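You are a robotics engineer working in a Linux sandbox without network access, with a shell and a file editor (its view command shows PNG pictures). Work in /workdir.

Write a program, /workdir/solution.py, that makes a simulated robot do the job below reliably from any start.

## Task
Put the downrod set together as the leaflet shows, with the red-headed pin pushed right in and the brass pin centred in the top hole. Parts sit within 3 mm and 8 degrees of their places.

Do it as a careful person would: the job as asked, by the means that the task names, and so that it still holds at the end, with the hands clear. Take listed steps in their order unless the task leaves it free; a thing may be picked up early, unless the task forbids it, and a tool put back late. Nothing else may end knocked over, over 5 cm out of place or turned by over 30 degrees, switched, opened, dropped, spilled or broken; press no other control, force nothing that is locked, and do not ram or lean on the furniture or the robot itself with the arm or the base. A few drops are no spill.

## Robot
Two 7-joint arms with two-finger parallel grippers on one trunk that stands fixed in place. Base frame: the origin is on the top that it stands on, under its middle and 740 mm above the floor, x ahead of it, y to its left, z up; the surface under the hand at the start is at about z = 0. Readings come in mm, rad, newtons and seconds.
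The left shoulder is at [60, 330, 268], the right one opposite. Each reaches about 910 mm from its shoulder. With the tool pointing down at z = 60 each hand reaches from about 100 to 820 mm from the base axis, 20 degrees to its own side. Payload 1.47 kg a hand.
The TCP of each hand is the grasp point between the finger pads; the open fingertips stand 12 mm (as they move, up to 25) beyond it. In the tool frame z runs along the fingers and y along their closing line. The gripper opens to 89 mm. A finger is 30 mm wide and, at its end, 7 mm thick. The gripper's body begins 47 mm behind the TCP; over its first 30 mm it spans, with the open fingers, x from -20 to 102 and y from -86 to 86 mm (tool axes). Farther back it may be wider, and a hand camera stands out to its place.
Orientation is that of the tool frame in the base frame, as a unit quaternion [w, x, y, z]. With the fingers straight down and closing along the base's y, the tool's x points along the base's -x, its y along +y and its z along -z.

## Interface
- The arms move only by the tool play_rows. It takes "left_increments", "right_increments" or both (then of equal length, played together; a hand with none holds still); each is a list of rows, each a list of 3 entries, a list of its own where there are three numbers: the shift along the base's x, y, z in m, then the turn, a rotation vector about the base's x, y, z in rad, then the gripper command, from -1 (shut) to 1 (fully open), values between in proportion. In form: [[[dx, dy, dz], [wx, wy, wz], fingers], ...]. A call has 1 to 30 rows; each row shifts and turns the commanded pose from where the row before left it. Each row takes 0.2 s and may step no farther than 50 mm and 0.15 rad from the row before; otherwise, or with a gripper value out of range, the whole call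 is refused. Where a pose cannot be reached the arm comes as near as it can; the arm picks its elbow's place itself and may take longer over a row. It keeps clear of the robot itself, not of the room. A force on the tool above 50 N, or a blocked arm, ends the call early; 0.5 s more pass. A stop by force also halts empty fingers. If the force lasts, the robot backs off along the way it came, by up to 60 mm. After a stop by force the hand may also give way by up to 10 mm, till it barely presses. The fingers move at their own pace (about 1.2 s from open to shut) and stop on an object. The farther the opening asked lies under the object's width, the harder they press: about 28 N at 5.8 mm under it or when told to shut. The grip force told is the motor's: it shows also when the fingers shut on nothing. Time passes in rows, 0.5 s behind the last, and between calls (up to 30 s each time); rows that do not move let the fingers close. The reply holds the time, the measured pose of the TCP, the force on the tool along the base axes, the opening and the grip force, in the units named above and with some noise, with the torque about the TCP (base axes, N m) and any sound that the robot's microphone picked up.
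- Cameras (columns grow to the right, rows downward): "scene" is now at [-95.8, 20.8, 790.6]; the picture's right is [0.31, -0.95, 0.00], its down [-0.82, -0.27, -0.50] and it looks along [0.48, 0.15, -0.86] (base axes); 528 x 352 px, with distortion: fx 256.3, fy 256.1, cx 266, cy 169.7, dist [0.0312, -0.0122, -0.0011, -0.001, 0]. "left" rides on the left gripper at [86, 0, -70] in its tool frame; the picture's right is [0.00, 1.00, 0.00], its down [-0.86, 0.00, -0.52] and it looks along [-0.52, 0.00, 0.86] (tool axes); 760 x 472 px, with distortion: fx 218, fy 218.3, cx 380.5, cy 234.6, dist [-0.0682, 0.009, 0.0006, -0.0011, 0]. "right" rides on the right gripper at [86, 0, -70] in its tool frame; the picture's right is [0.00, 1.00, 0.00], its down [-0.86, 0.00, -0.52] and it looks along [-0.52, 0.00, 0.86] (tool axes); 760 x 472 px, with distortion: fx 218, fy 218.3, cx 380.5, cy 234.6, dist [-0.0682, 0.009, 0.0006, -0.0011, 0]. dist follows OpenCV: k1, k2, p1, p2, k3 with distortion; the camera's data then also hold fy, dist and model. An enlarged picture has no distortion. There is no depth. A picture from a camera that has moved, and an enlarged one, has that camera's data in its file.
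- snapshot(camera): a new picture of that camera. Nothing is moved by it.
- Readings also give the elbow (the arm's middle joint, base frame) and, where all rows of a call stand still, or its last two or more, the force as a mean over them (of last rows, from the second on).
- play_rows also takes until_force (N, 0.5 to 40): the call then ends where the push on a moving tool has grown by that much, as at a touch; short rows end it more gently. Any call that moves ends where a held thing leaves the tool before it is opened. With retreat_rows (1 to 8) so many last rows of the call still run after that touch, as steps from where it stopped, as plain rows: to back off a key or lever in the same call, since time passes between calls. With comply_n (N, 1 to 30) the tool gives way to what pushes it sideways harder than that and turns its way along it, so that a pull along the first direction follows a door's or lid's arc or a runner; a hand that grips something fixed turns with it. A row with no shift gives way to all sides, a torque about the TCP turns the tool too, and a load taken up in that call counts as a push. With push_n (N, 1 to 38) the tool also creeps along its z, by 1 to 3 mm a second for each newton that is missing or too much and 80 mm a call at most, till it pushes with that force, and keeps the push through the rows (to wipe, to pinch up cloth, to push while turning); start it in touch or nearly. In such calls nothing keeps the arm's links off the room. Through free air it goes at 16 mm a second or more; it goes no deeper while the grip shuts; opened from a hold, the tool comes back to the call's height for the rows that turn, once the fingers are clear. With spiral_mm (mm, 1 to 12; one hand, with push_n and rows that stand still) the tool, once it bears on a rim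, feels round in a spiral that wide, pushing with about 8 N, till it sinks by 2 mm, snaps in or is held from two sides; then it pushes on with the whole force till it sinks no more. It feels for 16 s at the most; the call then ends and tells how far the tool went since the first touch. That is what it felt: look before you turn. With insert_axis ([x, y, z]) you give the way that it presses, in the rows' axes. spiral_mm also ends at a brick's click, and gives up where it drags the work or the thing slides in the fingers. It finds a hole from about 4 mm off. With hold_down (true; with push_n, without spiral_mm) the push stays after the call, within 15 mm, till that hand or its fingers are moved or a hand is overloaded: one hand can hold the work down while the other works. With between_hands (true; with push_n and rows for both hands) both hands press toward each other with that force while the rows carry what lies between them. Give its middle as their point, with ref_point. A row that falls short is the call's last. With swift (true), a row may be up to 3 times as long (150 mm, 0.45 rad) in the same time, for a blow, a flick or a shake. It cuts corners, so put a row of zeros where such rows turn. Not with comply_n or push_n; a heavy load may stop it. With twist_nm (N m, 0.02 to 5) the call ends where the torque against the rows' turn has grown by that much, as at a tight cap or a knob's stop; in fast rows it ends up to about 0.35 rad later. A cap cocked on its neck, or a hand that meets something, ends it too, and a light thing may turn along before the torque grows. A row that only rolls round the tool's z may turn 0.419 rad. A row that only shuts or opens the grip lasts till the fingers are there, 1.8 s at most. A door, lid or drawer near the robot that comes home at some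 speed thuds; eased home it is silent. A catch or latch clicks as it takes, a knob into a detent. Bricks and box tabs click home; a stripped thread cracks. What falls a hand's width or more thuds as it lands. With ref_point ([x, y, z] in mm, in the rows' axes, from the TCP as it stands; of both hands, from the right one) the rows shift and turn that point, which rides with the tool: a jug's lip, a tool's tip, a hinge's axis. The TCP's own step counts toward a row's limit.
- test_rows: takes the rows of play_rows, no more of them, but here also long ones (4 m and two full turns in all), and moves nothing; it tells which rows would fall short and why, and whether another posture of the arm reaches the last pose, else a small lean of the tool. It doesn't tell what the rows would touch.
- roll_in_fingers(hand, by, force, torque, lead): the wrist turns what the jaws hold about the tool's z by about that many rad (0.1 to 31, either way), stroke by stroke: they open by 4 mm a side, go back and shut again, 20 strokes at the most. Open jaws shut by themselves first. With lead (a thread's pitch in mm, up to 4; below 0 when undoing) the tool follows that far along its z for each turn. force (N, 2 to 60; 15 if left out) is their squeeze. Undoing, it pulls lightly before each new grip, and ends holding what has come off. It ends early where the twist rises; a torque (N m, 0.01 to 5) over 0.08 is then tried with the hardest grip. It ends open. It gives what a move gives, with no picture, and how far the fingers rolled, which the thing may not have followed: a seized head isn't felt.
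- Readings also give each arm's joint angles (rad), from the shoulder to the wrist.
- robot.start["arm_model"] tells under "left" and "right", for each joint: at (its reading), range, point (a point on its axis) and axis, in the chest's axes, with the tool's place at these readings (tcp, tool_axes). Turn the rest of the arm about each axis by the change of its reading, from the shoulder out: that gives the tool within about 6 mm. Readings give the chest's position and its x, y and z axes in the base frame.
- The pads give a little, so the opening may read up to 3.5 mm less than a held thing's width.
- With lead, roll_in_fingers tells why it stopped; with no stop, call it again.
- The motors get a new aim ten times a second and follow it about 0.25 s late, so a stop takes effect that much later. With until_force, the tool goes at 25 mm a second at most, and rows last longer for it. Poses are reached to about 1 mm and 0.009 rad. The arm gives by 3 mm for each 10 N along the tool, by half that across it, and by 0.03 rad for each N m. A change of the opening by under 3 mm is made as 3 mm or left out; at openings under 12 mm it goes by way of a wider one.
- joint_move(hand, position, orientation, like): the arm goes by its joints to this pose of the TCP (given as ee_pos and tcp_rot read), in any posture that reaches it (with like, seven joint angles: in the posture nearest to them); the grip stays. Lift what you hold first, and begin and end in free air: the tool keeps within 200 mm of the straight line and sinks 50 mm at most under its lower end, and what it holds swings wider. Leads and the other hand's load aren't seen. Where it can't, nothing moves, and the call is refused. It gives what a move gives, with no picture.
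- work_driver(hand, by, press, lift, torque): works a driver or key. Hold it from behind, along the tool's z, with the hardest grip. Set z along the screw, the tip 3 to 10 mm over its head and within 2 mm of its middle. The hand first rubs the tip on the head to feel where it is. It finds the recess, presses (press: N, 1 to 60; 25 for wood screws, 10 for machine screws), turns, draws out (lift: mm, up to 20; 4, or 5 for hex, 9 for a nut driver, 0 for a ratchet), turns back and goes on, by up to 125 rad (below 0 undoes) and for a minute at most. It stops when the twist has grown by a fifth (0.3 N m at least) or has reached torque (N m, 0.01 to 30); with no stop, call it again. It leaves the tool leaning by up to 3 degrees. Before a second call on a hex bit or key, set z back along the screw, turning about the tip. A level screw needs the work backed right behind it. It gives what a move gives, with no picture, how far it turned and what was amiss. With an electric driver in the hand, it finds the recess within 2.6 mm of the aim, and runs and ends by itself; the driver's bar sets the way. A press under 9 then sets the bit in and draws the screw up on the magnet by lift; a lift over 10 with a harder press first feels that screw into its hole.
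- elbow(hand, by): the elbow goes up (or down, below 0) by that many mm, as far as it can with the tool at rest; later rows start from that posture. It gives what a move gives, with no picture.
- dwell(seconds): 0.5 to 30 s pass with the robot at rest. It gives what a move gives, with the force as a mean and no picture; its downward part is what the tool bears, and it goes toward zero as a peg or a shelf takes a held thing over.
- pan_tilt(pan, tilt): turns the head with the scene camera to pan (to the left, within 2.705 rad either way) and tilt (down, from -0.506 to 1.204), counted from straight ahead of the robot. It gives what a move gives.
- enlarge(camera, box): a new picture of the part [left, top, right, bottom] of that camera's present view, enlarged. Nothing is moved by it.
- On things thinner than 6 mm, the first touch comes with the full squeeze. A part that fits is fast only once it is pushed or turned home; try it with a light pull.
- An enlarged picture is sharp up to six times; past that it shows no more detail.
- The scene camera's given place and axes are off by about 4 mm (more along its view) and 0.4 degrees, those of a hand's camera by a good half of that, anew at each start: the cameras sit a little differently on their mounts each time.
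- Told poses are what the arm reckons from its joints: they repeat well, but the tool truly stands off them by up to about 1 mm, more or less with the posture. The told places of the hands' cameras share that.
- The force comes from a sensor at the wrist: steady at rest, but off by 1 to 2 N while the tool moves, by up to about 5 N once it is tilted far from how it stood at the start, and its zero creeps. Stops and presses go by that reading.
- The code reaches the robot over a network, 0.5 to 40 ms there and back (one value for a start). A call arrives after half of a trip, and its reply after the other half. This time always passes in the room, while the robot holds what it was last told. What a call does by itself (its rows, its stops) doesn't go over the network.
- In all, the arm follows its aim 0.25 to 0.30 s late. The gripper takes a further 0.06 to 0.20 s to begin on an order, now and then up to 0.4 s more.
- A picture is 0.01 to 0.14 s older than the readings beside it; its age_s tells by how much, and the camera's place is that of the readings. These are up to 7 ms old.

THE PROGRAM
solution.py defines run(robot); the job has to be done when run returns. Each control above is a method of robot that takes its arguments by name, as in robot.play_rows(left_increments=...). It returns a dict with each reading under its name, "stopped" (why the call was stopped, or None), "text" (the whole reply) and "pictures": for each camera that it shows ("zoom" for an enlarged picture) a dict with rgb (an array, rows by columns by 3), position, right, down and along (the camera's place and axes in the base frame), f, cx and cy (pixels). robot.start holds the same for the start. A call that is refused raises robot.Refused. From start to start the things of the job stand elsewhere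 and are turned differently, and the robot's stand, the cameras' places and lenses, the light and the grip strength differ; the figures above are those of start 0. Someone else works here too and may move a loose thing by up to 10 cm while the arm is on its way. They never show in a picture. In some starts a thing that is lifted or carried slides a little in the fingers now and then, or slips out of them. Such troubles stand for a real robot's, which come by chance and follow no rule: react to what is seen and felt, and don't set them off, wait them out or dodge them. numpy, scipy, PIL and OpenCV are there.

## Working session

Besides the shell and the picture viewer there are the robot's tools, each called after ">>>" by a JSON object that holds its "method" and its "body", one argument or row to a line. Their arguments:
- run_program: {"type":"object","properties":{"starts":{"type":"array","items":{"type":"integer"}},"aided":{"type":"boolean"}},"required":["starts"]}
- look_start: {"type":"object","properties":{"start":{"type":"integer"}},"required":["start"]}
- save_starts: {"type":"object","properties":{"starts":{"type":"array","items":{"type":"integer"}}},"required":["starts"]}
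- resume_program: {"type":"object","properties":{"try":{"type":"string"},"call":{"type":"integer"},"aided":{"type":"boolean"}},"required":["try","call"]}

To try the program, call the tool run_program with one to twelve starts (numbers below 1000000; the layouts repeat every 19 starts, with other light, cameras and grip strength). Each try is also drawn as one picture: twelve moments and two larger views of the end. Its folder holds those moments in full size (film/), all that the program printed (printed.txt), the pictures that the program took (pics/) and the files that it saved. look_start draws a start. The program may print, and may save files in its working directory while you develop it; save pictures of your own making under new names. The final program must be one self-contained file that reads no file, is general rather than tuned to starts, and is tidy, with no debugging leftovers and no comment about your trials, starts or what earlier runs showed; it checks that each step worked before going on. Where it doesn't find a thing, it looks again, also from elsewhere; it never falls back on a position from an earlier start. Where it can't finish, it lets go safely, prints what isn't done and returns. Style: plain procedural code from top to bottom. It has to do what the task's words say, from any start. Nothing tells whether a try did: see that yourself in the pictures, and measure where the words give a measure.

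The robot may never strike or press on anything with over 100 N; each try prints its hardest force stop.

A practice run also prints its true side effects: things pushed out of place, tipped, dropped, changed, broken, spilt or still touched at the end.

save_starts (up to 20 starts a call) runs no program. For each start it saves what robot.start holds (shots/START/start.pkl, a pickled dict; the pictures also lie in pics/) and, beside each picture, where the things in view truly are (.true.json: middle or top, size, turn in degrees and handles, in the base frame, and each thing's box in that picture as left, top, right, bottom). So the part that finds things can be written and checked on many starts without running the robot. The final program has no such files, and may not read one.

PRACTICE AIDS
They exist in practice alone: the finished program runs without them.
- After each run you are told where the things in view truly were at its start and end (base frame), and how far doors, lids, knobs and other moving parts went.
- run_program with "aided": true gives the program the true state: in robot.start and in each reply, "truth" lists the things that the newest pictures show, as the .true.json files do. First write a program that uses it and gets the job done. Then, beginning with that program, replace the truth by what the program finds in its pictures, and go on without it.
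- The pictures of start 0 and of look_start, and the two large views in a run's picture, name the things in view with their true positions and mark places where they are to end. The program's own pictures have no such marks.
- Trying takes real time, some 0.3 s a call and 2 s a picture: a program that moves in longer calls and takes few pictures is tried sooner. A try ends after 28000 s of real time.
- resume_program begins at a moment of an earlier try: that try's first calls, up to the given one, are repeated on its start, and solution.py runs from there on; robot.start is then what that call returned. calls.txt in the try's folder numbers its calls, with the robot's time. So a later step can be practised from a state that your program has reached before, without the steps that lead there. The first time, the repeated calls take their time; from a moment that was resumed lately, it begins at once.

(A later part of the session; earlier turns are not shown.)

```bash
cd /workdir && cat src/d_robot.py
```

```text
# ---------------------------------------------------------------- the robot and what it knows

SIDE = dict(left=1, right=-1)
SHOULDER = dict(left=np.array([60.0, 330.0, 0.0]), right=np.array([60.0, -330.0, 0.0]))
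CAMERA_AT = np.array([85.7, 0.0, -70.4])
CAMERA_AXES = turn([0, -0.5434, 0]) @ turn(UP * np.pi / 2)

now = {}        # the newest readings
aim = {}        # hand -> the pose it was last told
jaws = {}       # hand -> the opening it was last told
cameras = {}    # hand -> its camera's lens and the corrections to its place
held = {}       # hand -> (name, pose in the tool frame) of what it holds
parked = set()  # the hands that are out of the way
parts = {}      # name -> pose of each part that has been found and is not held
fitted = []     # the parts that are in their place
measured = set()  # the loose parts whose pose comes from a close look
world = {}      # where the leaflet, the rod's holder and the pin rest are
way_out = {}    # hand -> the pose to back off to if what it is doing goes wrong


def fingertip(gap):
    """How far the fingertips stand beyond the TCP at this opening."""
    return np.interp(gap, [20, 45, 67, 89], [25.3, 23.3, 19.3, 12.0])


def tool_axes(yaw, pitch=0.0, roll=0.0):
    """Fingers down, the camera on the side given by yaw; pitch lowers the camera's side."""
    return turn(UP * yaw) @ turn([0, pitch, 0]) @ turn([roll, 0, 0]) @ np.diag([1.0, -1.0, -1.0])


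def yaw_of(axes):
    return bearing(np.cross(UP, axes[:, 1]) + axes[:, 0])


def pose_of(hand):
    w, x, y, z = now[hand + "_tcp_rot"]
    return np.array(now[hand + "_ee_pos"], float), Rotation.from_quat([x, y, z, w]).as_matrix()


def other(hand):
    return "left" if hand == "right" else "right"


# ---------------------------------------------------------------- keeping clear

def crust(*spans, gap):
    """Points on the faces of a box."""
    points = block(*spans, gap=gap)
    return points[((points == points.min(0)) | (points == points.max(0))).any(1)]


def hand_points(gap, load=None):
    """Points on the hand, its camera, its wrist and its load, in the tool frame."""
    tip, half = fingertip(gap), gap / 2
    finger = np.vstack([crust((-16, 16), (half, half + 7), (tip - 11, tip), gap=6),
                        crust((-16, 16), (half, half + 13), (tip - 30, tip - 11), gap=9),
                        crust((-15, 15), (half, half + 24), (tip - 50, tip - 30), gap=12),
                        crust((-15, 15), (half, 52 + 0.38 * gap), (-90, tip - 52), gap=14)])
    points = [finger, finger * [1, -1, 1],
              crust((-24, 24), (-54, 54), (-80, -47), gap=12), crust((-33, 33), (-54, 54), (-150, -95), gap=16),
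              crust((-58, -30), (-17, 17), (-118, -80), gap=14), crust((72, 110), (-22, 22), (-97, -65), gap=12),
              crust((37, 80), (-18, 18), (-122, -92), gap=15)]
    points += [circle(50, z, 12) for z in (-160, -200, -240, -280)]
    return np.vstack(points + ([skin_of(*load)] if load else []))


def obstacles_but(*without):
    """What stands on the table, as upright rounded boxes: x, y, yaw, half length and width, rounding, top."""
    rows = [(0, 0, 0, 0, 0, 42, 800)]
    for x, y, _ in SHOULDER.values():
        rows += [(x, y, 0, 0, 0, 66, 16), (x, y, 0, 0, 0, 52, 330)]
    for name, pose in parts.items():
        if name not in without:
            rows += boxes_of(name, pose)
    if "holder" in world:
        rows += [(*world["holder"][:2], 0, 0, 0, 18, 26), (*world["holder"][:2], 0, 0, 0, 38, 5)]
    if "rest" in world:
        origin, axes = world["rest"]
        rows += [(*(origin + axes @ [x, y, 0])[:2], bearing(axes[:, 0]), length, width, 0, top)
                 for x, y, length, width, top in REST_BLOCKS]
    return np.array(rows, float)


def boxes_of(name, pose):
    radius, z = SHAPES[name]["profile"].T
    axis, middle = pose[1][:, 2], middle_of(name, pose)
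    if abs(axis[2]) < 0.9:
        return [(*middle[:2], bearing(axis), z.max() / 2, radius.max(), 0, skin_of(name, pose)[:, 2].max())]
    z = pose[0][2] + axis[2] * z
    shoulder = z[radius > 0.8 * radius.max()].max()
    neck = radius[z >= min(shoulder + 1, z.max())].max()
    return [(*middle[:2], 0, 0, 0, radius.max(), shoulder), (*middle[:2], 0, 0, 0, neck, z.max())]


def box_gaps(points, obstacles):
    x, y, yaw, length, width, rounding, top = obstacles.T
    dx, dy = points[:, :1] - x, points[:, 1:2] - y
    u = np.abs(dx * np.cos(yaw) + dy * np.sin(yaw)) - length
    v = np.abs(dy * np.cos(yaw) - dx * np.sin(yaw)) - width
    out = np.hypot(np.maximum(u, 0), np.maximum(v, 0)) + np.minimum(np.maximum(u, v), 0) - rounding
    over = points[:, 2:] - top
    return np.hypot(np.maximum(out, 0), np.maximum(over, 0)) + np.minimum(np.maximum(out, over), 0)


def leaflet_gap(points):
    """How far the points are from the leaflet and from the wall that stands close behind it."""
    deep, along, high = ((points - world["leaflet"][0]) @ world["leaflet"][1]).T
    board = np.maximum.reduce([high * np.cos(LEAFLET_SLOPE) - deep * np.sin(LEAFLET_SLOPE), -deep,
                               np.abs(along) - LEAFLET_WIDTH / 2, high - LEAFLET_FACE * np.sin(LEAFLET_SLOPE)])
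    return np.minimum(board - 12, 0.75 * LEAFLET_DEPTH - deep)


def clearance(poses, points, obstacles):
    """The least room, up to 30 mm, that these points of the tool frame have in any of the poses."""
    least = 30.0
    for origin, axes in poses:
        placed = origin + points @ axes.T
        low, high = placed.min(0), placed.max(0)
        aside = np.maximum(low[:2] - obstacles[:, :2], obstacles[:, :2] - high[:2]).max(1)
        near = obstacles[(aside < obstacles[:, 3:6].sum(1) + 30) & (obstacles[:, 6] > low[2] - 30)]
        least = min(least, leaflet_gap(placed).min(), box_gaps(placed, near).min(initial=30),
                    low[2] if low[2] < -0.5 else 30)
    return least


def strain(hand, pose):
    """A cost for how awkward a pose is for the arm; infinite where it is hopeless."""
    wrist = pose[0] - 247 * pose[1][:, 2]
    stretch = apart(wrist, SHOULDER[hand])
    twist = abs(wrap(yaw_of(pose[1]) - bearing(pose[0] - SHOULDER[hand])))
    if twist > 2.6 or not 165 < stretch < 730:
        return np.inf
    return 0.25 * max(240 - stretch, 0) + 0.03 * max(stretch - 450, 0) + 0.8 * twist + 8 * max(twist - 2, 0)


# ---------------------------------------------------------------- moving

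def straight(start, goal, step=40.0):
    spin = turn_between(start[1], goal[1])
    count = int(np.ceil(max(np.linalg.norm(goal[0] - start[0]) / step, np.linalg.norm(spin) / 0.13, 1e-3)))
    return [(start[0] + s * (goal[0] - start[0]), turn(s * spin) @ start[1]) for s in np.arange(1, count + 1) / count]


def swing(hand, start, goal):
    """A path round the shoulder that never turns the camera towards it, where the wrist's range ends."""
    ends, leans = [], []
    for origin, axes in (start, goal):
        azimuth = bearing(origin - SHOULDER[hand])
        ends.append([apart(origin, SHOULDER[hand]), azimuth, origin[2], azimuth + wrap(yaw_of(axes) - azimuth)])
        leans.append(turn(-UP * yaw_of(axes)) @ axes)
    change, spin = np.subtract(ends[1], ends[0]), turn_between(*leans)
    length = np.linalg.norm(change[:3] * [1, max(ends[0][0], ends[1][0]), 1])
    count = int(np.ceil(max(length / 40, np.hypot(change[3], np.linalg.norm(spin)) / 0.13, 1e-3)))
    path = []
    for s in np.arange(1, count + 1) / count:
        radius, azimuth, z, yaw = ends[0] + s * change
        path.append((SHOULDER[hand] + radius * heading(azimuth) + z * UP, turn(UP * yaw) @ turn(s * spin) @ leans[0]))
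    return path


def route(hand, goal):
    """The lowest clear way up, across and down to the goal, or None."""
    start = aim[hand]
    points, obstacles = hand_points(jaws[hand], held.get(hand)), obstacles_but()
    wanted = min(18, *[clearance([end], points, obstacles) - 0.5 for end in (start, goal)])
    if np.linalg.norm(goal[0] - start[0]) < 120 and np.linalg.norm(turn_between(start[1], goal[1])) < 0.3:
        if clearance(straight(start, goal, 10), points, obstacles) >= max(wanted, 1):
            return straight(start, goal)
    lowest = 68 - min((points @ axes[2]).min() for axes in (start[1], goal[1]))
    for height in np.arange(max(lowest, min(start[0][2], goal[0][2])), 420, 30):
        above = [(flat(origin) + UP * max(height, origin[2]), axes) for origin, axes in (start, goal)]
        away = [shifted(end, unit(flat(end[0] - SHOULDER[hand])) * max(210 - apart(end[0], SHOULDER[hand]), 0))
                for end in above]
        path = (straight(start, above[0]) + straight(above[0], away[0]) + swing(hand, *away)
                + straight(away[1], above[1]) + straight(above[1], goal))
        between = [((a[0] + b[0]) / 2, a[1]) for a, b in zip(path, path[1:])]
        if clearance(path + between, points, obstacles) >= min(wanted, max(wanted - 4, 1)):
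            return path
    return None


def rows_for(hand, path):
    command = float(np.clip(jaws[hand] / 44.5 - 1, -1, 1))
    return [[((b[0] - a[0]) / 1000).tolist(), turn_between(a[1], b[1]).tolist(), command]
            for a, b in zip([aim[hand]] + path, path)]


def reachable(robot, hand, path):
    picked = [path[k] for k in np.unique(np.linspace(len(path) - 1, 0, min(len(path), 30)).round().astype(int))]
    try:
        reply = robot.test_rows(**{hand + "_increments": rows_for(hand, picked)})
    except robot.Refused:
        return False
    return not reply.get(hand + " hand would fall short")


def play(robot, hand, path, **options):
    """Follows the path and comes to rest. False if a touch that was asked for ended it."""
    parked.discard(hand)
    rows = rows_for(hand, path + path[-1:] * 2)
    for first in range(0, len(rows), 30):
        now.update(robot.play_rows(**{hand + "_increments": rows[first:first + 30]}, **options))
        if now["stopped"]:
            aim[hand] = pose_of(hand)
            if "as was asked" in now["stopped"]:
                return False
            raise Setback(now["stopped"])
    origin, axes = pose_of(hand)
    off, askew = origin - path[-1][0], turn_between(path[-1][1], axes)
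    if np.linalg.norm(off) > 4 or np.linalg.norm(askew) > 0.04:
        aim[hand] = origin, axes
        raise Setback(f"the {hand} arm fell short of its pose")
    aim[hand] = path[-1][0] + 0.3 * off, turn(0.3 * askew) @ path[-1][1]
    return True


def move(robot, hand, goal, step=40.0):
    play(robot, hand, straight(aim[hand], goal, step))


def feel(robot, hand, goal, force=5.0, step=5.0):
    """Moves gently to the goal. False if something was touched on the way."""
    return play(robot, hand, straight(aim[hand], goal, step), until_force=force)


def grip(robot, hand, gap):
    jaws[hand] = gap
    play(robot, hand, [aim[hand]] * 2)
    return now[hand + "_grip_width"]


def go(robot, hand, goal, then=()):
    """Travels to the goal if the way is clear and the poses after it can be reached as well."""
    if strain(hand, goal) == np.inf:
        return False
    park(robot, other(hand))
    if clearance([goal], hand_points(jaws[hand], held.get(hand)), obstacles_but()) < 2:
        return False
    path = route(hand, goal)
    return bool(path) and reachable(robot, hand, path + list(then)) and play(robot, hand, path)


def park(robot, hand):
    """Takes the hand as far to its own side as the wall allows, the elbow up."""
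    if hand in parked:
        return
    if hand not in held:
        jaws[hand] = 20.0
    points, obstacles = hand_points(jaws[hand], held.get(hand)), obstacles_but()
    for azimuth, radius in ((55, 300), (35, 280), (15, 250), (0, 220), (-15, 215), (-30, 215), (-45, 215)):
        azimuth = SIDE[hand] * np.radians(azimuth)
        goal = SHOULDER[hand] + radius * heading(azimuth) + 340 * UP, tool_axes(azimuth + SIDE[hand] * 2.0)
        path = clearance([goal], points, obstacles) > 5 and route(hand, goal)
        if path:
            play(robot, hand, path)
            break
    if abs(now[hand + "_joint angles"][2]) > 0.5:
        now.update(robot.elbow(hand=hand, by=300))
    parked.add(hand)


# ---------------------------------------------------------------- looking

def plain_view(picture):
    axes = np.column_stack([picture[key] for key in ("right", "down", "along")])
    return dict(rgb=picture["rgb"], f=picture["f"], cx=picture["cx"], cy=picture["cy"],
                dist=picture.get("dist", (0, 0)), eye=np.array(picture["position"], float),
                axes=Rotation.from_matrix(axes).as_matrix())


def mounted(view, mount):
    """The view with its camera placed on the tool by the mount's corrections."""
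    view["eye"], view["axes"] = compose(view["tool"], (CAMERA_AT + mount[:3], turn(mount[3:]) @ CAMERA_AXES))
    return view


def hand_view(hand, picture):
    view, camera = plain_view(picture), cameras[hand]
    axes = turn(camera["tilt"]) @ view["axes"] @ CAMERA_AXES.T
    view.update(tool=(view["eye"] + camera["shift"] - axes @ CAMERA_AT, axes), gap=now[hand + "_grip_width"],
                screens={name: parts[name] for name in fitted})
    if hand in held:
        view["screens"][held[hand][0]] = compose(view["tool"], held[hand][1])
    return mounted(view, camera["mount"])


def zoom(robot, hand, point, radius):
    """An enlarged picture of what lies within radius of the point."""
    lens = mounted(dict(cameras[hand]["lens"], tool=pose_of(hand)), cameras[hand]["mount"])
    size = np.array(lens["rgb"].shape[1::-1], float)
    middle = project(lens, point)
    extent = np.abs(project(lens, point + circle(radius, 0, 8) @ lens["axes"].T) - middle).max(0)
    half = size * np.clip((extent / size).max(), 1 / 12, 0.499)
    middle = np.clip(middle, half, size - half)
    return robot.enlarge(camera=hand, box=[*(middle - half).tolist(), *(middle + half).tolist()])["pictures"]["zoom"]


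def look(robot, hand, point, radius):
    return hand_view(hand, zoom(robot, hand, point, radius))


def calibrate(robot, hand):
    """Finds how the hand's camera sits on the tool, from views of the coupling on all sides."""
    spot, camera = parts["coupling"][0], cameras[hand]
    pictures, tools = [], []
    for twist, height in ((1.5, 260), (1.5, 80), (0, 150), (-1.5, 80), (-1.5, 260)):
        axes = tool_axes(bearing(spot - SHOULDER[hand]) + twist)
        if any(go(robot, hand, (flat(spot) + UP * (height + more), axes)) for more in (0, 40, 90)):
            pictures.append(zoom(robot, hand, spot + 18 * UP, 52))
            tools.append(pose_of(hand))
    if len(pictures) < 4:
        raise Setback(f"the {hand} hand cannot get round the coupling")
    camera["tilt"] += np.mean([turn_between(hand_view(hand, p)["tool"][1], t[1]) for p, t in zip(pictures, tools)], 0)
    camera["shift"] += np.mean([t[0] - hand_view(hand, p)["tool"][0] for p, t in zip(pictures, tools)], 0)
    views = [hand_view(hand, picture) for picture in pictures]
    spread = np.array([3, 3, 3, 0.008, 0.008, 0.008, 8, 8, 0.5, 0.1])
    start = np.array([0, 0, 0, 0, 0, 0, spot[0], spot[1], 0, bearing(parts["coupling"][1][:, 0])])
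    x = np.concatenate([camera["mount"], start[6:]])

    def coupling(x):
        return x[6:9], turn(UP * x[9])

    def errors(x):
        return np.hstack([0.2 * misfit(pairs, mounted(view, x[:6]), coupling(x)) for pairs, view in zip(found, views)]
                         + [(x - start) / spread])

    for reach in (14, 4, 1, 0):
        found = [match("coupling", mounted(view, x[:6]), coupling(x), reach) for view in views]
        x = least_squares(errors, x, loss="soft_l1", x_scale=spread, max_nfev=20).x
    scores = [match("coupling", mounted(view, x[:6]), coupling(x), 0)["score"] for view in views]
    if min(scores) < 0.3:
        raise Setback("the coupling was not where it was expected")
    camera.update(mount=x[:6], known=True)
    options = [(x[6:9], turn(UP * (x[9] + k * np.pi / 2))) for k in (0, 1)]
    parts["coupling"] = max(options, key=lambda pose: sum(hole_evidence("coupling", view, pose) for view in views))
```

```bash
cd /workdir && cat src/e_handling.py
```

```text
def scan(robot, hand):
    """Notes where the loose things in a wide picture are."""
    view = hand_view(hand, robot.enlarge(camera=hand, box=[180, 25, 580, 273])["pictures"]["zoom"])
    mask = open_table(view)
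    tints = colours(view, mask)
    loose = [name for name in TITLES if name not in view["screens"]]
    seen = {}

    def accept(candidates):
        for score, name, pose in sorted(candidates, key=lambda found: -found[0] / USUAL_SCORE[found[1]]):
            taken = any(apart(middle_of(name, pose), place[0]) < SHAPES[rival]["radius"] + SHAPES[name]["radius"] - 12
                        for rival, place in seen.items() if rival not in PINS)
            if score > 0.78 * USUAL_SCORE[name] and name not in seen and not taken:
                seen[name] = pose

    accept(find_standing(view, mask, tints, [name for name in loose if name in SIGNS]))
    for name, pose in seen.items():
        blot(tints["red"], view, skin_of(name, pose), 2)
        blot(tints["gold"], view, skin_of(name, pose), 2)
    accept([found for name, tint in zip(PINS, ("red", "gold")) if name in loose
            for found in find_pin(view, tints[tint], name)])
    for name, pose in seen.items():
        if name not in measured or apart(middle_of(name, pose), middle_of(name, parts[name])) > 14:
            parts[name] = pose
            measured.discard(name)
    if "rod" in parts and "holder" not in world:
        world["holder"] = parts["rod"][0]
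    rest = find_rest(view, tints["blue"])
    if rest and (cameras[hand]["known"] or "rest" not in world):
        world["rest"] = rest


def hands_for(point):
    """The hands that may work at the point, the likelier first; one that holds something has to go on."""
    return list(held) or sorted(SIDE, key=lambda hand: apart(point, SHOULDER[hand]) + 150 * (hand in parked))


def search(robot, names, first=()):
    """Looks over the table from one place after another until the named things are found."""
    places = [(*place[:2], 300, 0) for place in first] + [(350, y, 380, 0) for y in (0, 280, -280)]
    places += [(x, y, 260, twist) for twist in (0, 1.5) for x in (250, 430) for y in (-120, 120, -400, 400)]
    for x, y, z, twist in places:
        if all(name in parts or name in world for name in names):
            return
        place = np.array([x, y, z], float)
        for hand, back, more in itertools.product(hands_for(place), (0, 70), (0, 1.0, -1.0)):
            outward = unit(flat(place - SHOULDER[hand]))
            push = max(230 - apart(place, SHOULDER[hand]), -back)
            if go(robot, hand, (place + push * outward, tool_axes(twist + more))):
                scan(robot, hand)
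                break
    missing = [TITLES[name] for name in names if name in TITLES and name not in parts]
    if missing:
        raise Setback("cannot find the " + ", the ".join(missing))


def forget(name):
    parts.pop(name, None)
    measured.discard(name)


# ---------------------------------------------------------------- picking up and putting down

def standing_grasps(name):
    origin, axes = parts[name]
    width, tips = GRIPS[name]
    yaws = np.radians(np.arange(0, 360, 15))
    if name == "rod":
        yaws = bearing(axes[:, 0]) + np.radians([0, 15, -15, 30, -30, 180, 165, 195, 150, 210])
    for yaw, pitch in itertools.product(yaws, (0, 0.2, 0.35, 0.5, -0.3)):
        tool = tool_axes(yaw, pitch)
        edge = 0 if name in ("cup", "rod") else 8 * np.sign(pitch)
        contact = origin + UP * (tips + (16 - abs(edge)) * abs(np.sin(pitch)))
        for side in (CUP_WALL, -CUP_WALL) if name == "cup" else (0,):
            yield dict(pose=(contact - tool @ [edge, side, fingertip(width)], tool), width=width, gap=width + 19,
                       cost=(60 if name in ("cup", "rod") else 25) * abs(pitch), direct=True)


def pin_grasps(name):
    """A direct grasp holds one end only, with the rest of the pin standing out under the camera."""
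    origin, axes = parts[name]
    if name == "red":
        holds = [(44, 10, -1, True), (44, -10, 1, False), (7, 10, 1, False), (7, -10, -1, False), (18, 0, 1, False)]
    else:
        holds = [(37.5, 11.5, -1, True), (4.5, 11.5, 1, True), (37.5, -11, 1, False), (4.5, -11, -1, False),
                 (21, 0, 1, False), (21, 0, -1, False)]
    leans = [(0, 0), (0, 0.2), (0, -0.2), (0.3, 0), (-0.3, 0), (0.3, 0.15), (0.3, -0.15)]
    for (along, edge, toward, direct), (pitch, roll) in itertools.product(holds, leans):
        width = 13 if name == "red" and along > RED_SHAFT else 6
        slope = -np.arcsin(toward * axes[2, 2]) + (0.11 * toward if name == "red" else 0)
        tool = tool_axes(bearing(toward * axes[:, 2]), slope + pitch, roll)
        contact = origin + along * axes[:, 2]
        floor = REST_BLOCKS[0][4] if contact[2] > width / 2 + 2.5 and near_rest(contact) else 0
        corners = block((-16 - edge, 16 - edge), (-width / 2 - 13, width / 2 + 13), (0, 0), gap=99)
        depth = min(5, contact[2] - floor - 0.7 + (corners @ tool[2]).min())
        direct = direct and pitch <= 0
        yield dict(pose=(contact - tool @ [edge, 0, fingertip(width) - depth], tool), width=width, gap=width + 12,
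                   cost=np.inf if depth < 1.1 else 30 * np.hypot(pitch, roll) + 35 * (not direct), direct=direct)


def near_rest(point):
    return "rest" in world and apart(point, world["rest"][0]) < 75


def grasps(name):
    """The ways to take hold of a part, each with its pose, the pose above it, its room and its cost."""
    options, obstacles, clouds = list((pin_grasps if name in PINS else standing_grasps)(name)), obstacles_but(name), {}
    top = skin_of(name, parts[name])[:, 2].max()
    for grasp in options:
        pose, gap, width = grasp["pose"], grasp["gap"], grasp["width"]
        grasp["above"] = shifted(pose, UP * max(top + 55 - pose[0][2], 45))
        grasp["room"] = -np.inf
        if grasp["cost"] < np.inf and min(strain(hand, pose) for hand in SIDE) < np.inf:
            if gap not in clouds:
                shut = hand_points(width)
                clouds[gap] = np.vstack([hand_points(gap), shut[shut[:, 2] > 0]])
            grasp["room"] = clearance([shifted(pose, UP * z) for z in (0, 12, 30, 60)], clouds[gap], obstacles)
        grasp["cost"] += 0.8 * max(16 - grasp["room"], 0) + 60 * (grasp["room"] < 0.5)
    return options


def approach(robot, name):
    """Takes a hand high over the best grasp that it can reach; returns the hand and the grasp's number."""
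    options, failed = grasps(name), []
    ranked = sorted((grasp["cost"] + strain(hand, grasp["pose"]) + 4 * (hand in parked), hand, number)
                    for number, grasp in enumerate(options) for hand in SIDE)
    for cost, hand, number in ranked:
        grasp = options[number]
        if cost == np.inf or len(failed) > 60:
            break
        if any(hand == h and apart(pose[0], grasp["pose"][0]) < 10
               and np.linalg.norm(turn_between(pose[1], grasp["pose"][1]) * [3, 3, 1]) < 0.4 for h, pose in failed):
            continue
        jaws[hand] = grasp["gap"]
        aside = [shifted(grasp["above"], 100 * UP + side * flat(grasp["pose"][1][:, 1])) for side in (60, -60)]
        points, obstacles = hand_points(jaws[hand]), obstacles_but()
        high = min(aside, key=lambda pose: strain(hand, pose) - clearance([pose], points, obstacles))
        if go(robot, hand, high, then=[grasp["above"], grasp["pose"]]):
            return hand, number
        failed.append((hand, grasp["pose"]))
    raise Setback(f"no hand can reach the {TITLES[name]}")


def sighting(robot, hand, name, margin):
    pose, shape = parts[name], SHAPES[name]
    if name == "rod":
        return look(robot, hand, pose[0] + 128 * pose[1][:, 2], 22 + margin)
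    return look(robot, hand, middle_of(name, pose), max(shape["radius"], shape["height"] / 2) + margin)


def measure(name, views):
    """Refines a loose part's pose from close views; False if it is not there."""
    pose, height = parts[name], SHAPES[name]["height"]
    if name in PINS:
        pose, score = fit(name, views, pose, [6, 6, 6, 0.15, 0.15, 0], 12, frame=pose[1], pivot=height / 2)
    else:
        pose, score = fit(name, views[-1:], (flat(pose[0]), pose[1]), [8, 8, 0.5, 0, 0, 0], 12)
        if SHAPES[name]["holes"]:
            pose, _ = spun(name, views[-1], pose)
            pose, score = fit(name, views[-1:], pose, [2, 2, 0.5, 0, 0, 0.05], 1)
    parts[name] = pose
    measured.add(name)
    return min(score, match(name, views[-1], pose, 0)["score"]) > 0.62 * USUAL_SCORE[name]


def pick(robot, name):
    """Takes hold of a loose part and lifts it. Returns the hand and whether the grasp is a direct one."""
    last = []
    for _ in range(8):
        search(robot, [name], last)
        last = [middle_of(name, parts[name])]
        hand, number = approach(robot, name)
        planned = grasps(name)[number]
        scan(robot, hand)
        if apart(middle_of(name, parts[name]), last[0]) > 20:
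            continue
        views = [sighting(robot, hand, name, 18)] if name in PINS else []
        if not go(robot, hand, planned["above"]):
            continue
        if not measure(name, views + [sighting(robot, hand, name, 15)]):
            forget(name)
            continue
        options = grasps(name)
        grasp = options[number]
        if np.linalg.norm(turn_between(grasp["pose"][1], planned["pose"][1])) > 0.3:
            continue
        if grasp["cost"] > planned["cost"] + 10 and grasp["cost"] > min(option["cost"] for option in options) + 10:
            continue
        if grasp["room"] < 0.5:
            make_room(robot, name, grasp["pose"][0])
            continue
        take(robot, hand, name, grasp)
        return hand, grasp["direct"]
    raise Setback(f"could not get to the {TITLES[name]}")


def take(robot, hand, name, grasp):
    move(robot, hand, grasp["above"])
    way_out[hand] = grasp["above"]
    pose = parts[name]
    measured.discard(name)
    if not feel(robot, hand, grasp["pose"], force=6) and aim[hand][0][2] > grasp["pose"][0][2] + 1.5:
        raise Setback(f"the fingers touched something above the {TITLES[name]}")
    width = grip(robot, hand, 0.0)
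    if not -3.5 < width - grasp["width"] < 3 or width < 1.5:
        grip(robot, hand, grasp["gap"])
        raise Setback(f"the fingers closed to {width:.0f} mm, not on the {TITLES[name]}")
    origin, axes = relative(pose_of(hand), pose)
    if name == "brass" and axes[0, 2] > 0:
        origin, axes = origin + SHAPES[name]["height"] * axes[:, 2], axes @ turn([np.pi, 0, 0])
    if name in PINS:
        axes = align(axes[:, 2], unit(axes[:, 2] * [1, 0, 1])) @ axes
    if name != "cup":
        origin = origin * [1, 0, 1]
    held[hand] = name, (origin, axes)
    forget(name)
    move(robot, hand, shifted(aim[hand], UP * 45), step=15)
    del way_out[hand]
    require_load(hand)


def require_load(hand):
    if now[hand + "_grip_width"] < 1.5:
        raise Setback(f"the {TITLES[held[hand][0]]} has left the fingers")


def measure_load(robot, hand, view=None):
    """Measures how the held part sits in the fingers now."""
    require_load(hand)
    name, seat = held[hand]
    shape = SHAPES[name]
    if view is None:
        middle = middle_of(name, compose(pose_of(hand), seat))
        view = look(robot, hand, middle, max(shape["radius"], shape["height"] / 2) + 14)
    spread = dict(red=[1.5, 0.3, 1, 0, 0.04, 0.01], brass=[1.5, 0.3, 1, 0, 0.04, 0.01],
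                  cup=[3, 3, 3, 0.05, 0.06, 0], rod=[2, 0.5, 3, 0.005, 0.04, 0.04]).get(name, [3, 0.7, 3, 0.01, 0.06, 0])
    pivot = (np.array([0, 0, 20]) - seat[0]) @ seat[1][:, 2]
    pose, score = fit(name, [view], compose(view["tool"], seat), spread, 8, frame=view["tool"][1], pivot=pivot)
    if score < 0.6 * USUAL_SCORE[name]:
        raise Setback(f"the {TITLES[name]} does not sit in the fingers as it should")
    held[hand] = name, relative(view["tool"], pose)


def tool_for(hand, axes, origin, direction):
    """The tool's pose, turned as little as may be from axes, that puts the load's origin and z there."""
    seat = held[hand][1]
    axes = align(axes @ seat[1][:, 2], direction) @ axes
    return origin - axes @ seat[0], axes


def let_go(robot, hand, by=12.0):
    name, seat = held[hand]
    parts[name] = compose(pose_of(hand), seat)
    del held[hand]
    grip(robot, hand, now[hand + "_grip_width"] + by)


def spot_costs(name, spots):
    """How badly each spot suits a part that both hands are to work at."""
    obstacles = obstacles_but(name)
    free = np.minimum((box_gaps(spots, obstacles) + np.where(obstacles[:, 6] < 30, 25, 0)).min(1),
                      leaflet_gap(spots) - 15)
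    known = [pose[0] for pose in parts.values()] + list(SHOULDER.values()) + [world["leaflet"][0]]
    hull = cv2.convexHull(np.array(known)[:, :2].astype(np.float32))
    outside = np.array([-cv2.pointPolygonTest(hull, (float(x), float(y)), True) for x, y, _ in spots])
    reach = np.array([np.linalg.norm(spots - shoulder, axis=1) for shoulder in SHOULDER.values()])
    return (-np.minimum(free, 135) + 2 * np.maximum(outside + 10, 0) + np.maximum(240 - reach.min(0), 0)
            + 0.6 * np.maximum(reach.max(0) - 560, 0) + 0.5 * np.maximum(220 - np.linalg.norm(spots, axis=1), 0))


def free_spots(name, near):
    spots = block((140, 470), (-300, 300), (0, 0), gap=10)
    return spots[np.argsort(spot_costs(name, spots) + 0.04 * np.linalg.norm(spots - flat(near), axis=1))]


def put_down(robot, hand):
    """Sets the held part on a free spot: a coupling with its cross hole, a pin with its length, along x."""
    name, seat = held[hand]
    pose = compose(aim[hand], seat)
    spots = free_spots(name, pose[0])
    along = bearing(pose[1][:, 2 if name in PINS else 0])
    turns = [np.pi - along] if name == "red" else [-along, np.pi - along]
    if name not in ("coupling",) + PINS:
        turns = np.arange(8) * np.pi / 4
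    for spot, slack in itertools.product(spots[[0, 10, 40]], (0, 0.3, -0.3, 0.6, -0.6, 1.5, -1.5)):
        rests = [lying(name, spot + UP * SHAPES[name]["radius"], along + angle + slack) if name in PINS
                 else (spot, LEVEL) for angle in turns]
        targets = [(turn(UP * (angle + slack)) @ aim[hand][1], rest[0], rest[1][:, 2])
                   for angle, rest in zip(turns, rests)]
        target = min(targets, key=lambda target: strain(hand, tool_for(hand, *target)))
        goal = tool_for(hand, *target)
        if go(robot, hand, shifted(goal, 40 * UP), then=[goal]):
            break
    else:
        raise Setback(f"there is no place to put the {TITLES[name]}")
    measure_load(robot, hand)
    goal = tool_for(hand, *target)
    way_out[hand] = shifted(goal, 40 * UP)
    move(robot, hand, shifted(goal, 12 * UP))
    lowest = goal[0][2] + (hand_points(now[hand + "_grip_width"] + 10) @ goal[1][2]).min()
    feel(robot, hand, shifted(goal, UP * max(0.3, 0.5 - lowest)), force=4, step=2)
    require_load(hand)
    let_go(robot, hand, 10)
    del way_out[hand]
    move(robot, hand, shifted(aim[hand], UP * 60))


def make_room(robot, name, point):
    """Moves the loose part that is nearest to the point, other than the named one, to a free spot."""
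    loose = [rival for rival in parts if rival not in fitted + [name, "rod"]]
    if not loose or world.get("clearing"):
        raise Setback(f"there is no room for the fingers at the {TITLES[name]}")
    rival = min(loose, key=lambda rival: apart(point, middle_of(rival, parts[rival])) - SHAPES[rival]["radius"])
    world["clearing"] = True
    try:
        put_down(robot, pick(robot, rival)[0])
    finally:
        world["clearing"] = False


def fetch(robot, name):
    """Gets the part into a hand, held so that it can be fitted; returns that hand."""
    for hand, (load, _) in list(held.items()):
        if load == name:
            return hand
        put_down(robot, hand)
    for _ in range(3):
        hand, direct = pick(robot, name)
        if direct:
            return hand
        put_down(robot, hand)
    raise Setback(f"could not get the right hold of the {TITLES[name]}")
```

```bash
cd /workdir && cat src/f_steps.py; cat dev/debug.py; cat dev/build.sh; ls dev runs
```

```text
# ---------------------------------------------------------------- the steps of the leaflet

def begin(robot):
    """Draws both arms in, finds the leaflet and then the parts."""
    for store in (now, aim, jaws, cameras, held, parked, parts, fitted, measured, world, way_out):
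        store.clear()
    now.update(robot.start)
    for hand in SIDE:
        aim[hand], jaws[hand] = pose_of(hand), 20.0
        cameras[hand] = dict(lens=plain_view(robot.start["pictures"][hand]), known=False,
                             tilt=np.zeros(3), shift=np.zeros(3), mount=np.zeros(6))
    for hand, side in SIDE.items():
        origin, axes = aim[hand]
        unwind = turn(-UP * side * now[hand + "_joint angles"][6] / 3)
        move(robot, hand, (flat(origin) + 360 * UP, unwind @ axes))
        azimuth = bearing(origin - SHOULDER[hand])
        drawn_in = SHOULDER[hand] + 220 * heading(azimuth) + 360 * UP, tool_axes(azimuth + 1.4 * side)
        play(robot, hand, swing(hand, aim[hand], drawn_in))
    sightings = []
    for pan in (0.0, 0.45, -0.45):
        robot.pan_tilt(pan=pan, tilt=0.9)
        picture = robot.enlarge(camera="scene", box=[66, 30, 462, 294])["pictures"]["zoom"]
        sightings.append(find_leaflet(plain_view(picture)))
        world["leaflet"], score = max(sightings, key=lambda sighting: sighting[1])
        if score > 0.6:
            break
    if score < 0.45:
        del world["leaflet"]
        raise Setback("cannot find the leaflet")
    for hand in SIDE:
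        park(robot, hand)


def set_coupling(robot):
    """Stands the coupling where both hands have room to work, and checks the cameras on it."""
    search(robot, [*TITLES, "rest"])
    for _ in range(3):
        put_down(robot, fetch(robot, "coupling"))
        spot = parts["coupling"][0]
        for hand in hands_for(spot):
            if not cameras[hand]["known"] and (not world.get("checked") or needed(hand)):
                calibrate(robot, hand)
                world["checked"] = True
        if abs(parts["coupling"][1][0, 0]) > 0.5:
            measured.add("coupling")
            return
    raise Setback("the coupling's cross hole does not point where the hands can get at it")


def needed(hand):
    return True


def fit_rod(robot):
    """Stands the rod in the socket with its lower hole in line with the socket's."""
    hand = fetch(robot, "rod")

    def poses(socket):
        """The tool's poses with the rod's foot on the socket's floor, for either way round."""
        rod = compose(aim[hand], held[hand][1])[1]
        angle = bearing(socket[1][:, 0]) - bearing(rod[:, 0])
        foot = flat(socket[0]) + SOCKET_FLOOR * UP
        return [tool_for(hand, turn(UP * (angle + half)) @ aim[hand][1], foot, UP) for half in (0, np.pi)]

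    lift = UP * (SOCKET_TOP - SOCKET_FLOOR)
    for _ in range(3):
        search(robot, ["coupling"])
        if not any(go(robot, hand, shifted(seat, lift + 14 * UP), then=[seat])
                   for seat in sorted(poses(parts["coupling"]), key=lambda pose: strain(hand, pose))):
            raise Setback("the rod cannot be brought over the coupling")
        measure_load(robot, hand)
        view = look(robot, hand, parts["coupling"][0] + 35 * UP, 48)
        socket, score = fit("coupling", [view], parts["coupling"], [4, 4, 0.3, 0, 0, 0.05], 8)
        if score > 0.62 * USUAL_SCORE["coupling"]:
            break
        forget("coupling")
    else:
        raise Setback("the coupling is not where it was left")
    parts["coupling"] = socket
    measure_load(robot, hand, view)
    seat = min(poses(socket), key=lambda pose: np.linalg.norm(turn_between(pose[1], aim[hand][1])))
    way_out[hand] = shifted(seat, lift + 14 * UP)
    lower(robot, hand, seat, lift[2], 0.5)
    let_go(robot, hand, 20)
    del way_out[hand]
    move(robot, hand, shifted(aim[hand], 60 * UP))
    parts["rod"] = flat(socket[0]) + SOCKET_FLOOR * UP, socket[1]
    fitted.extend(["coupling", "rod"])
    try:
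        measure_set(robot, hand, 0.0)
        view = look(robot, hand, parts["coupling"][0] + 15 * UP, 44)
        parts["coupling"], _ = fit("coupling", [view], parts["coupling"], [2, 2, 0.3, 0, 0, 0.05], 4)
        askew = wrap(2 * (bearing(parts["rod"][1][:, 0]) - bearing(parts["coupling"][1][:, 0]))) / 2
        if abs(askew) > 0.07 or abs(parts["rod"][0][2] - SOCKET_FLOOR) > 1.5:
            raise Setback(f"the rod's holes are {np.degrees(askew):.0f} degrees off, or it is not down")
    except Setback:
        fitted.clear()
        raise


def lower(robot, hand, seat, entry, short):
    """Lowers the load straight to short mm over the seat; it enters its mate entry mm over it."""
    for aside in [(0, 0), (0, 0), (1.2, 0), (-1.2, 0), (0, 1.2), (0, -1.2)]:
        line = shifted(seat, np.append(aside, 0))
        move(robot, hand, shifted(line, UP * (entry + 5)))
        if feel(robot, hand, shifted(line, UP * (entry - 8)), force=4, step=1.5):
            feel(robot, hand, shifted(seat, UP * short), force=5)
            require_load(hand)
            if aim[hand][0][2] < seat[0][2] + short + 3:
                return
        move(robot, hand, shifted(aim[hand], UP * (seat[0][2] + entry + 5 - aim[hand][0][2])), step=10)
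    raise Setback(f"the {TITLES[held[hand][0]]} would not go down")


def rod_top():
    return parts["rod"][0] + ROD_LENGTH * UP


def refit_rod(view, twist):
    """Measures the rod's upper end; the parts on the rod go with it."""
    before = parts["rod"]
    pose, score = fit("rod", [view], before, [4, 4, 0.5, 0.008, 0.008, twist], 10, pivot=ROD_LENGTH)
    if score < 0.55 * USUAL_SCORE["rod"]:
        raise Setback("the rod is not where it was left")
    after = pose[0] + ROD_LENGTH * (pose[1][:, 2] - UP), turn(UP * bearing(pose[1][:, 0]))
    for name in fitted:
        parts[name] = shifted(parts[name], flat(after[0] - before[0]))
    parts["rod"] = after


def measure_set(robot, hand, facing):
    """Looks down on the set with an empty hand, its camera turned by facing from the line of the holes."""
    yaw = bearing(parts["rod"][1][:, 0]) + facing
    options = [(rod_top() + 48 * UP, tool_axes(yaw + more)) for more in (0, np.pi, 0.4, -0.4, np.pi + 0.4, np.pi - 0.4)]
    options[:2] = sorted(options[:2], key=lambda pose: strain(hand, pose))
    jaws[hand] = max(jaws[hand], 50.0)
    if not any(go(robot, hand, pose) for pose in options):
        raise Setback("the hand cannot get over the set")
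    refit_rod(look(robot, hand, rod_top() - 15 * UP, 34), 0 if facing else 0.08)


def thread(robot, name):
    """Slides a part down the rod as far as the hand can follow, and checks that it comes to its seat."""
    hand = fetch(robot, name)
    radius, holes = SHAPES[name]["radius"], bearing(parts["rod"][1][:, 0])

    def beside(yaw):
        axes = turn(UP * (yaw - yaw_of(aim[hand][1]))) @ aim[hand][1]
        return tool_for(hand, axes, rod_top() + 25 * UP - (radius + 5) * heading(yaw), UP)

    def seated(axes):
        return tool_for(hand, axes, flat(rod_top()) + SEATS[name] * UP, UP)

    def gap_over(seat):
        """How far over its seat the part has to be let go, lest the hand meet the rod."""
        points, rod = hand_points(now[hand + "_grip_width"] + 12), np.array(boxes_of("rod", parts["rod"]))
        return max([0.7] + [z + 2 for z in range(0, 90, 2) if clearance([shifted(seat, UP * z)], points, rod) < 4])

    def cost(yaw):
        seat = seated(beside(yaw)[1])
        return (strain(hand, seat) + 3 * abs(np.sin(yaw - holes))
                - clearance([shifted(seat, UP * gap_over(seat))], hand_points(60), obstacles_but(*fitted)))

    if not any(go(robot, hand, beside(yaw), then=[shifted(seated(beside(yaw)[1]), 40 * UP)])
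               for yaw in sorted(holes + np.arange(12) * np.pi / 6, key=cost)):
        raise Setback(f"the {TITLES[name]} cannot be brought over the rod")
    refit_rod(look(robot, hand, rod_top() - 15 * UP, 34), 0.02)
    measure_load(robot, hand)
    seat, entry = seated(aim[hand][1]), rod_top()[2] - SEATS[name]
    way_out[hand] = shifted(seat, UP * (entry + 25))
    move(robot, hand, way_out[hand])
    lower(robot, hand, seat, entry - dict(cover=32).get(name, 0), gap_over(seat))
    let_go(robot, hand)
    parts[name] = flat(rod_top()) + SEATS[name] * UP, LEVEL
    fitted.append(name)
    del way_out[hand]
    move(robot, hand, (flat(aim[hand][0]) + UP * (rod_top()[2] + 48), aim[hand][1]))


def check_seat(robot, name):
    hand = hands_for(rod_top())[0]
    measure_set(robot, hand, 0.0)
    view = sighting(robot, hand, name, 12)
    pose, score = fit(name, [view], parts[name], [1, 1, 5, 0.03, 0.03, 0], 8)
    if score < 0.45 * USUAL_SCORE[name] or abs(pose[0][2] - SEATS[name]) > 2.5 or pose[1][2, 2] < np.cos(0.1):
        raise Setback(f"the {TITLES[name]} is not down on its seat")


def cross_hole_of(name):
    """The middle and the direction of a pin's hole, the radius of its wall, and where the pin's tip belongs."""
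    if name == "red":
        origin, axes = parts["coupling"]
        return flat(origin) + SOCKET_HOLE * UP, axes[:, 0], SOCKET_RADIUS, RED_SHAFT - SOCKET_RADIUS
    origin, axes = parts["rod"]
    return origin + ROD_HOLE * UP, axes[:, 0], ROD_RADIUS, SHAPES[name]["height"] / 2


def refit_hole(robot, hand, name, way):
    """Looks at a pin's hole and the held pin together; returns how far the hole has moved along the way."""
    before, _, wall, _ = cross_hole_of(name)
    view = look(robot, hand, before - (wall + 8) * way, 46 if name == "red" else 38)
    if name == "red":
        pose, score = fit("coupling", [view], parts["coupling"], [4, 4, 0.3, 0, 0, 0.05], 8)
        if score < 0.55 * USUAL_SCORE["coupling"]:
            raise Setback("the coupling is not where it was left")
        parts["rod"] = compose(pose, relative(parts["coupling"], parts["rod"]))
        parts["coupling"] = pose
    else:
        refit_rod(view, 0)
    return view, (cross_hole_of(name)[0] - before) @ way


def fit_pin(robot, name):
    """Slides a pin through its hole. The set stands loose, so a miss shows as the set giving way."""
    hand = fetch(robot, name)

    def tool_at(depth, sign, roll, rise=0.0):
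        middle, axis, _, _ = cross_hole_of(name)
        way = sign * axis
        return tool_for(hand, tool_axes(bearing(way), 0, roll), middle + depth * way + rise * UP, -way)

    def cost(option):
        poses = [tool_at(depth, *option) for depth in (-wall - 20, -wall, 0, home)]
        points = hand_points(now[hand + "_grip_width"] + 10)
        room = clearance(poses, points, obstacles_but(*fitted))
        if min(room - 2, clearance(poses, points, obstacles_but()) - 0.2) < 0:
            return np.inf
        inward = poses[0][1][:, 2] @ unit(flat(poses[0][0] - SHOULDER[hand]))
        return strain(hand, poses[0]) - min(room, 20) + 10 * abs(option[1]) + 10 * max(inward, 0)

    _, _, wall, home = cross_hole_of(name)
    options = list(itertools.product((1, -1), (0.6, -0.6, 0.8, -0.8) if name == "red" else (0.0, 0.3, -0.3)))
    for option in sorted(options, key=cost):
        if cost(option) < np.inf and go(robot, hand, tool_at(-wall - 20, *option), then=[tool_at(home, *option)]):
            break
    else:
        put_down(robot, hand)
        make_room(robot, name, parts["coupling"][0])
        raise Setback(f"there was no room to bring the {TITLES[name]} to its hole")
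    way_out[hand] = aim[hand]
    way = option[0] * cross_hole_of(name)[1]
    measure_load(robot, hand, refit_hole(robot, hand, name, way)[0])
    for rise in (-0.5, -1.3, 0.4):
        move(robot, hand, tool_at(-wall - 6, *option, rise), step=10)
        measure_load(robot, hand, refit_hole(robot, hand, name, way)[0])
        start, inside, end = [tool_at(depth, *option, rise) for depth in (-wall - 4, -wall + 7, home)]
        move(robot, hand, start, step=5)
        move(robot, hand, inside, step=1.5)
        if refit_hole(robot, hand, name, way)[1] < 2.5:
            end = shifted(end, way * (way @ (tool_at(home, *option)[0] - end[0]) + (0.8 if name == "red" else 0)))
            feel(robot, hand, end, force=8, step=1.5)
            if refit_hole(robot, hand, name, way)[1] < 5:
                break
        move(robot, hand, shifted(start, -6 * way), step=3)
        refit_hole(robot, hand, name, way)
    else:
        raise Setback(f"the {TITLES[name]} would not go through its hole")
    require_load(hand)
    let_go(robot, hand, 10)
    fitted.append(name)
    del way_out[hand]
    move(robot, hand, shifted(aim[hand], -22 * way), step=8)


def pin_offset(robot, hand, name):
    """How far a pin that is in its hole has yet to go towards its tip."""
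    measure_set(robot, hand, np.pi / 2)
    middle, axis, _, home = cross_hole_of(name)
    view = look(robot, hand, middle, 44 if name == "red" else 32)
    if name == "red":
        parts["coupling"], _ = fit("coupling", [view], parts["coupling"], [3, 3, 0.3, 0, 0, 0.05], 5)
        view["screens"]["coupling"] = parts["coupling"]
        middle, axis, _, home = cross_hole_of(name)
    way = -axis * np.sign(axis @ parts[name][1][:, 2])
    tries = [fit(name, [view], (middle + (home - short) * way, axes_along(-way)), [0.3, 0.3, 2, 0.01, 0.02, 0], 1,
                 frame=axes_along(-way), pivot=home) for short in (-6, -3, 0, 3, 6, 9, 12)]
    parts[name], score = max(tries, key=lambda result: result[1])
    if score < 0.55 * USUAL_SCORE[name]:
        fitted.remove(name)
        forget(name)
        raise Setback(f"the {TITLES[name]} is not in its hole")
    return home - (parts[name][0] - middle) @ way, way


def check_pin(robot, name):
    """Measures how deep a pin is in, and pushes it with the shut fingers until it is right."""
    hand = hands_for(rod_top())[0]
    for _ in range(4):
        short, way = pin_offset(robot, hand, name)
        if short < 1.0 if name == "red" else abs(short) < 1.2:
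            return
        middle, _, _, home = cross_hole_of(name)
        way = way * np.sign(short)
        end = middle - way * (SHAPES[name]["height"] - home - (0.8 if name == "red" else 0))
        jaws[hand] = 0.0
        tools = [tool_axes(bearing(way) + half, 0, roll) for half in (0, np.pi)
                 for roll in ((0.6, -0.6) if name == "red" else (0,))]
        for axes in tools:
            goal = end - 16 * way - axes @ [0, 3.5, fingertip(0) - 6], axes
            if go(robot, hand, shifted(goal, -way * (abs(short) + 8)), then=[goal]):
                way_out[hand] = aim[hand]
                feel(robot, hand, goal, force=6, step=1.5)
                move(robot, hand, way_out.pop(hand), step=8)
                break
    raise Setback(f"the {TITLES[name]} is still {abs(short):.1f} mm from its place")


def recover(robot, again):
    """Backs off after a setback. What is still held is put down unless the step goes on with it."""
    for hand in SIDE:
        if hand in way_out:
            move(robot, hand, way_out.pop(hand), step=10)
        if hand in held and now[hand + "_grip_width"] < 1.5:
            name = held.pop(hand)[0]
            search(robot, [name], [aim[hand][0]])
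        if hand in held and not again:
            put_down(robot, hand)


def step(robot, name):
    if name == "coupling":
        set_coupling(robot)
    elif name == "rod":
        fit_rod(robot)
    elif name in PINS:
        if name not in fitted:
            fit_pin(robot, name)
        check_pin(robot, name)
    else:
        if name not in fitted:
            thread(robot, name)
        check_seat(robot, name)


def run(robot):
    to_do = list(TITLES)
    try:
        begin(robot)
        failures = 0
        while to_do and failures < 6:
            try:
                if failures:
                    recover(robot, again=failures % 2)
                step(robot, to_do[0])
                to_do, failures = to_do[1:], 0
            except Setback as setback:
                print(f"{TITLES[to_do[0]]}: {setback}")
                failures += 1 + 5 * ('cannot find' in str(setback))
        recover(robot, again=False)
        for hand in SIDE:
            park(robot, hand)
    except Setback as setback:
        print(setback)
    print("Not done: " + ", ".join(TITLES[name] for name in to_do) if to_do else "The downrod set is together.")

# ---- development hooks
import pickle as _pk, sys as _sys, traceback as _tb, time as _time
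_LOG=[]; _TXT=[]
np.set_printoptions(precision=2,suppress=True,linewidth=200)
def _say(*a): _TXT.append(f"{now.get('time_s',0):6.1f} "+' '.join(str(x) for x in a))
def _caller(k=2):
    f=_sys._getframe(k); n=[]
    while f and len(n)<2:
        if not f.f_code.co_name.startswith(('<','_')): n.append(f.f_code.co_name)
        f=f.f_back
    return '<'.join(n)
_hv=hand_view
def hand_view(hand,picture):
    v=_hv(hand,picture)
    if '_log' not in picture:
        picture['_log']=dict(tag=_caller(3),h=hand,jpg=cv2.imencode('.jpg',picture['rgb'],[1,96])[1],draw={},i=len(_LOG)); _LOG.append(picture['_log'])
    picture['_log']['view']={k:x for k,x in v.items() if k!='rgb'}; v['log']=picture['_log']; return v
_fit=fit
def fit(name,views,pose,spread,reach,frame=LEVEL,pivot=0.0):
    p,s=_fit(name,views,pose,spread,reach,frame,pivot); c=_caller()
    if not c.startswith('find_'):
        _say('  fit',name,c,'#',[v['log']['i'] for v in views],f'{s:.2f}','at',p[0],'d',frame.T@(p[0]-pose[0]),'rot',np.degrees(frame.T@turn_between(pose[1],p[1])),f'yaw {np.degrees(bearing(p[1][:,0])):.1f}')
        for v in views:
            v['log'].setdefault('fits',[]).append((name,pose,p,s))
            old=v['log']['draw'].get(name)
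            if old is None or not c.startswith('pin_offset') or s>old[1]:
                v['log']['draw'][name]=(traced(name,v,p,*outline(SHAPES[name],(v['eye']-p[0])@p[1]))[1],s)
    return p,s
_play=play
def play(robot,hand,path,**o):
    try: return _play(robot,hand,path,**o)
    finally: _say(hand[0],_caller(),len(path),pose_of(hand)[0],f'yaw {np.degrees(yaw_of(pose_of(hand)[1])):.0f} lean {np.degrees(np.arccos(min(1,-pose_of(hand)[1][2,2]))):.0f}','F',now[hand+'_force'],'w',now[hand+'_grip_width'],'q',np.round(now[hand+'_joint angles'],1),(now['stopped'] or '')[:90],now['text'][now['text'].find('sound'):][:60] if 'sound' in now['text'] else '')
_reach=reachable
def reachable(robot,hand,path):
    ok=_reach(robot,hand,path)
    if not ok: _say('  unreachable',hand,path[-1][0],f'yaw {np.degrees(yaw_of(path[-1][1])):.0f} lean {np.degrees(np.arccos(min(1,-path[-1][1][2,2]))):.0f}')
    return ok
_scan=scan
def scan(robot,hand):
    old=dict(parts); _scan(robot,hand); _say('  scan #',len(_LOG)-1,{n:middle_of(n,p)[:2].round().tolist() for n,p in parts.items() if old.get(n) is not p},'rest' in world and (world['rest'][0][:2],round(np.degrees(bearing(world['rest'][1][:,0])))))
_cal=calibrate
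def calibrate(robot,hand):
    _cal(robot,hand); _say('  cal',hand,cameras[hand]['mount']*[1,1,1,1e3,1e3,1e3],parts['coupling'][0],np.degrees(bearing(parts['coupling'][1][:,0])))
_take=take
def take(robot,hand,name,grasp):
    _say('  take',name,{k:round(float(grasp[k]),1) for k in('cost','room','direct')}); _take(robot,hand,name,grasp)
_step=step
def step(robot,name):
    _say('== STEP',name)
    try: _step(robot,name)
    except Setback as e: _say('!! SETBACK',e); raise
_run=run
def run(robot):
    try: _run(robot)
    finally:
        _pk.dump(_LOG,open('log.pkl','wb')); open('log.txt','w').write('\n'.join(_TXT)+'\n')
#!/bin/bash
cd /workdir; cat src/[a-f]_*.py > solution.py; [ "$1" = final ] || cat dev/debug.py >> solution.py; python3 -m py_compile solution.py && wc -l solution.py
dev:
base.py
build.sh
debug.py
exp_drop.py
layouts.py
meas.py
meas2.py
meas3.py
mont.py
mot.py
rect.py
shapes0.py
show.py
survey_data.py
t2.py
t3.py
t4.py
t_detect.py
t_fallen.py
t_rod.py
vis.py

runs:
002_start0
003_start0
004_start0
005_start0
006_start0
007_start0
008_start0
009_start0
010_start0
011_start0
012_start0
012_start6
013_start0
013_start1
013_start2
013_start3
013_start4
013_start5
013_start6
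013_start7
013_start8
013_start9
014_start0
014_start1
014_start11
014_start14
014_start16
014_start18
014_start5
014_start7
014_start8
014_start9
015_start9
016_start0
017_start0
018_start1
018_start2
018_start3
018_start4
018_start5
018_start6
019_start0
019_start3
019_start5
```

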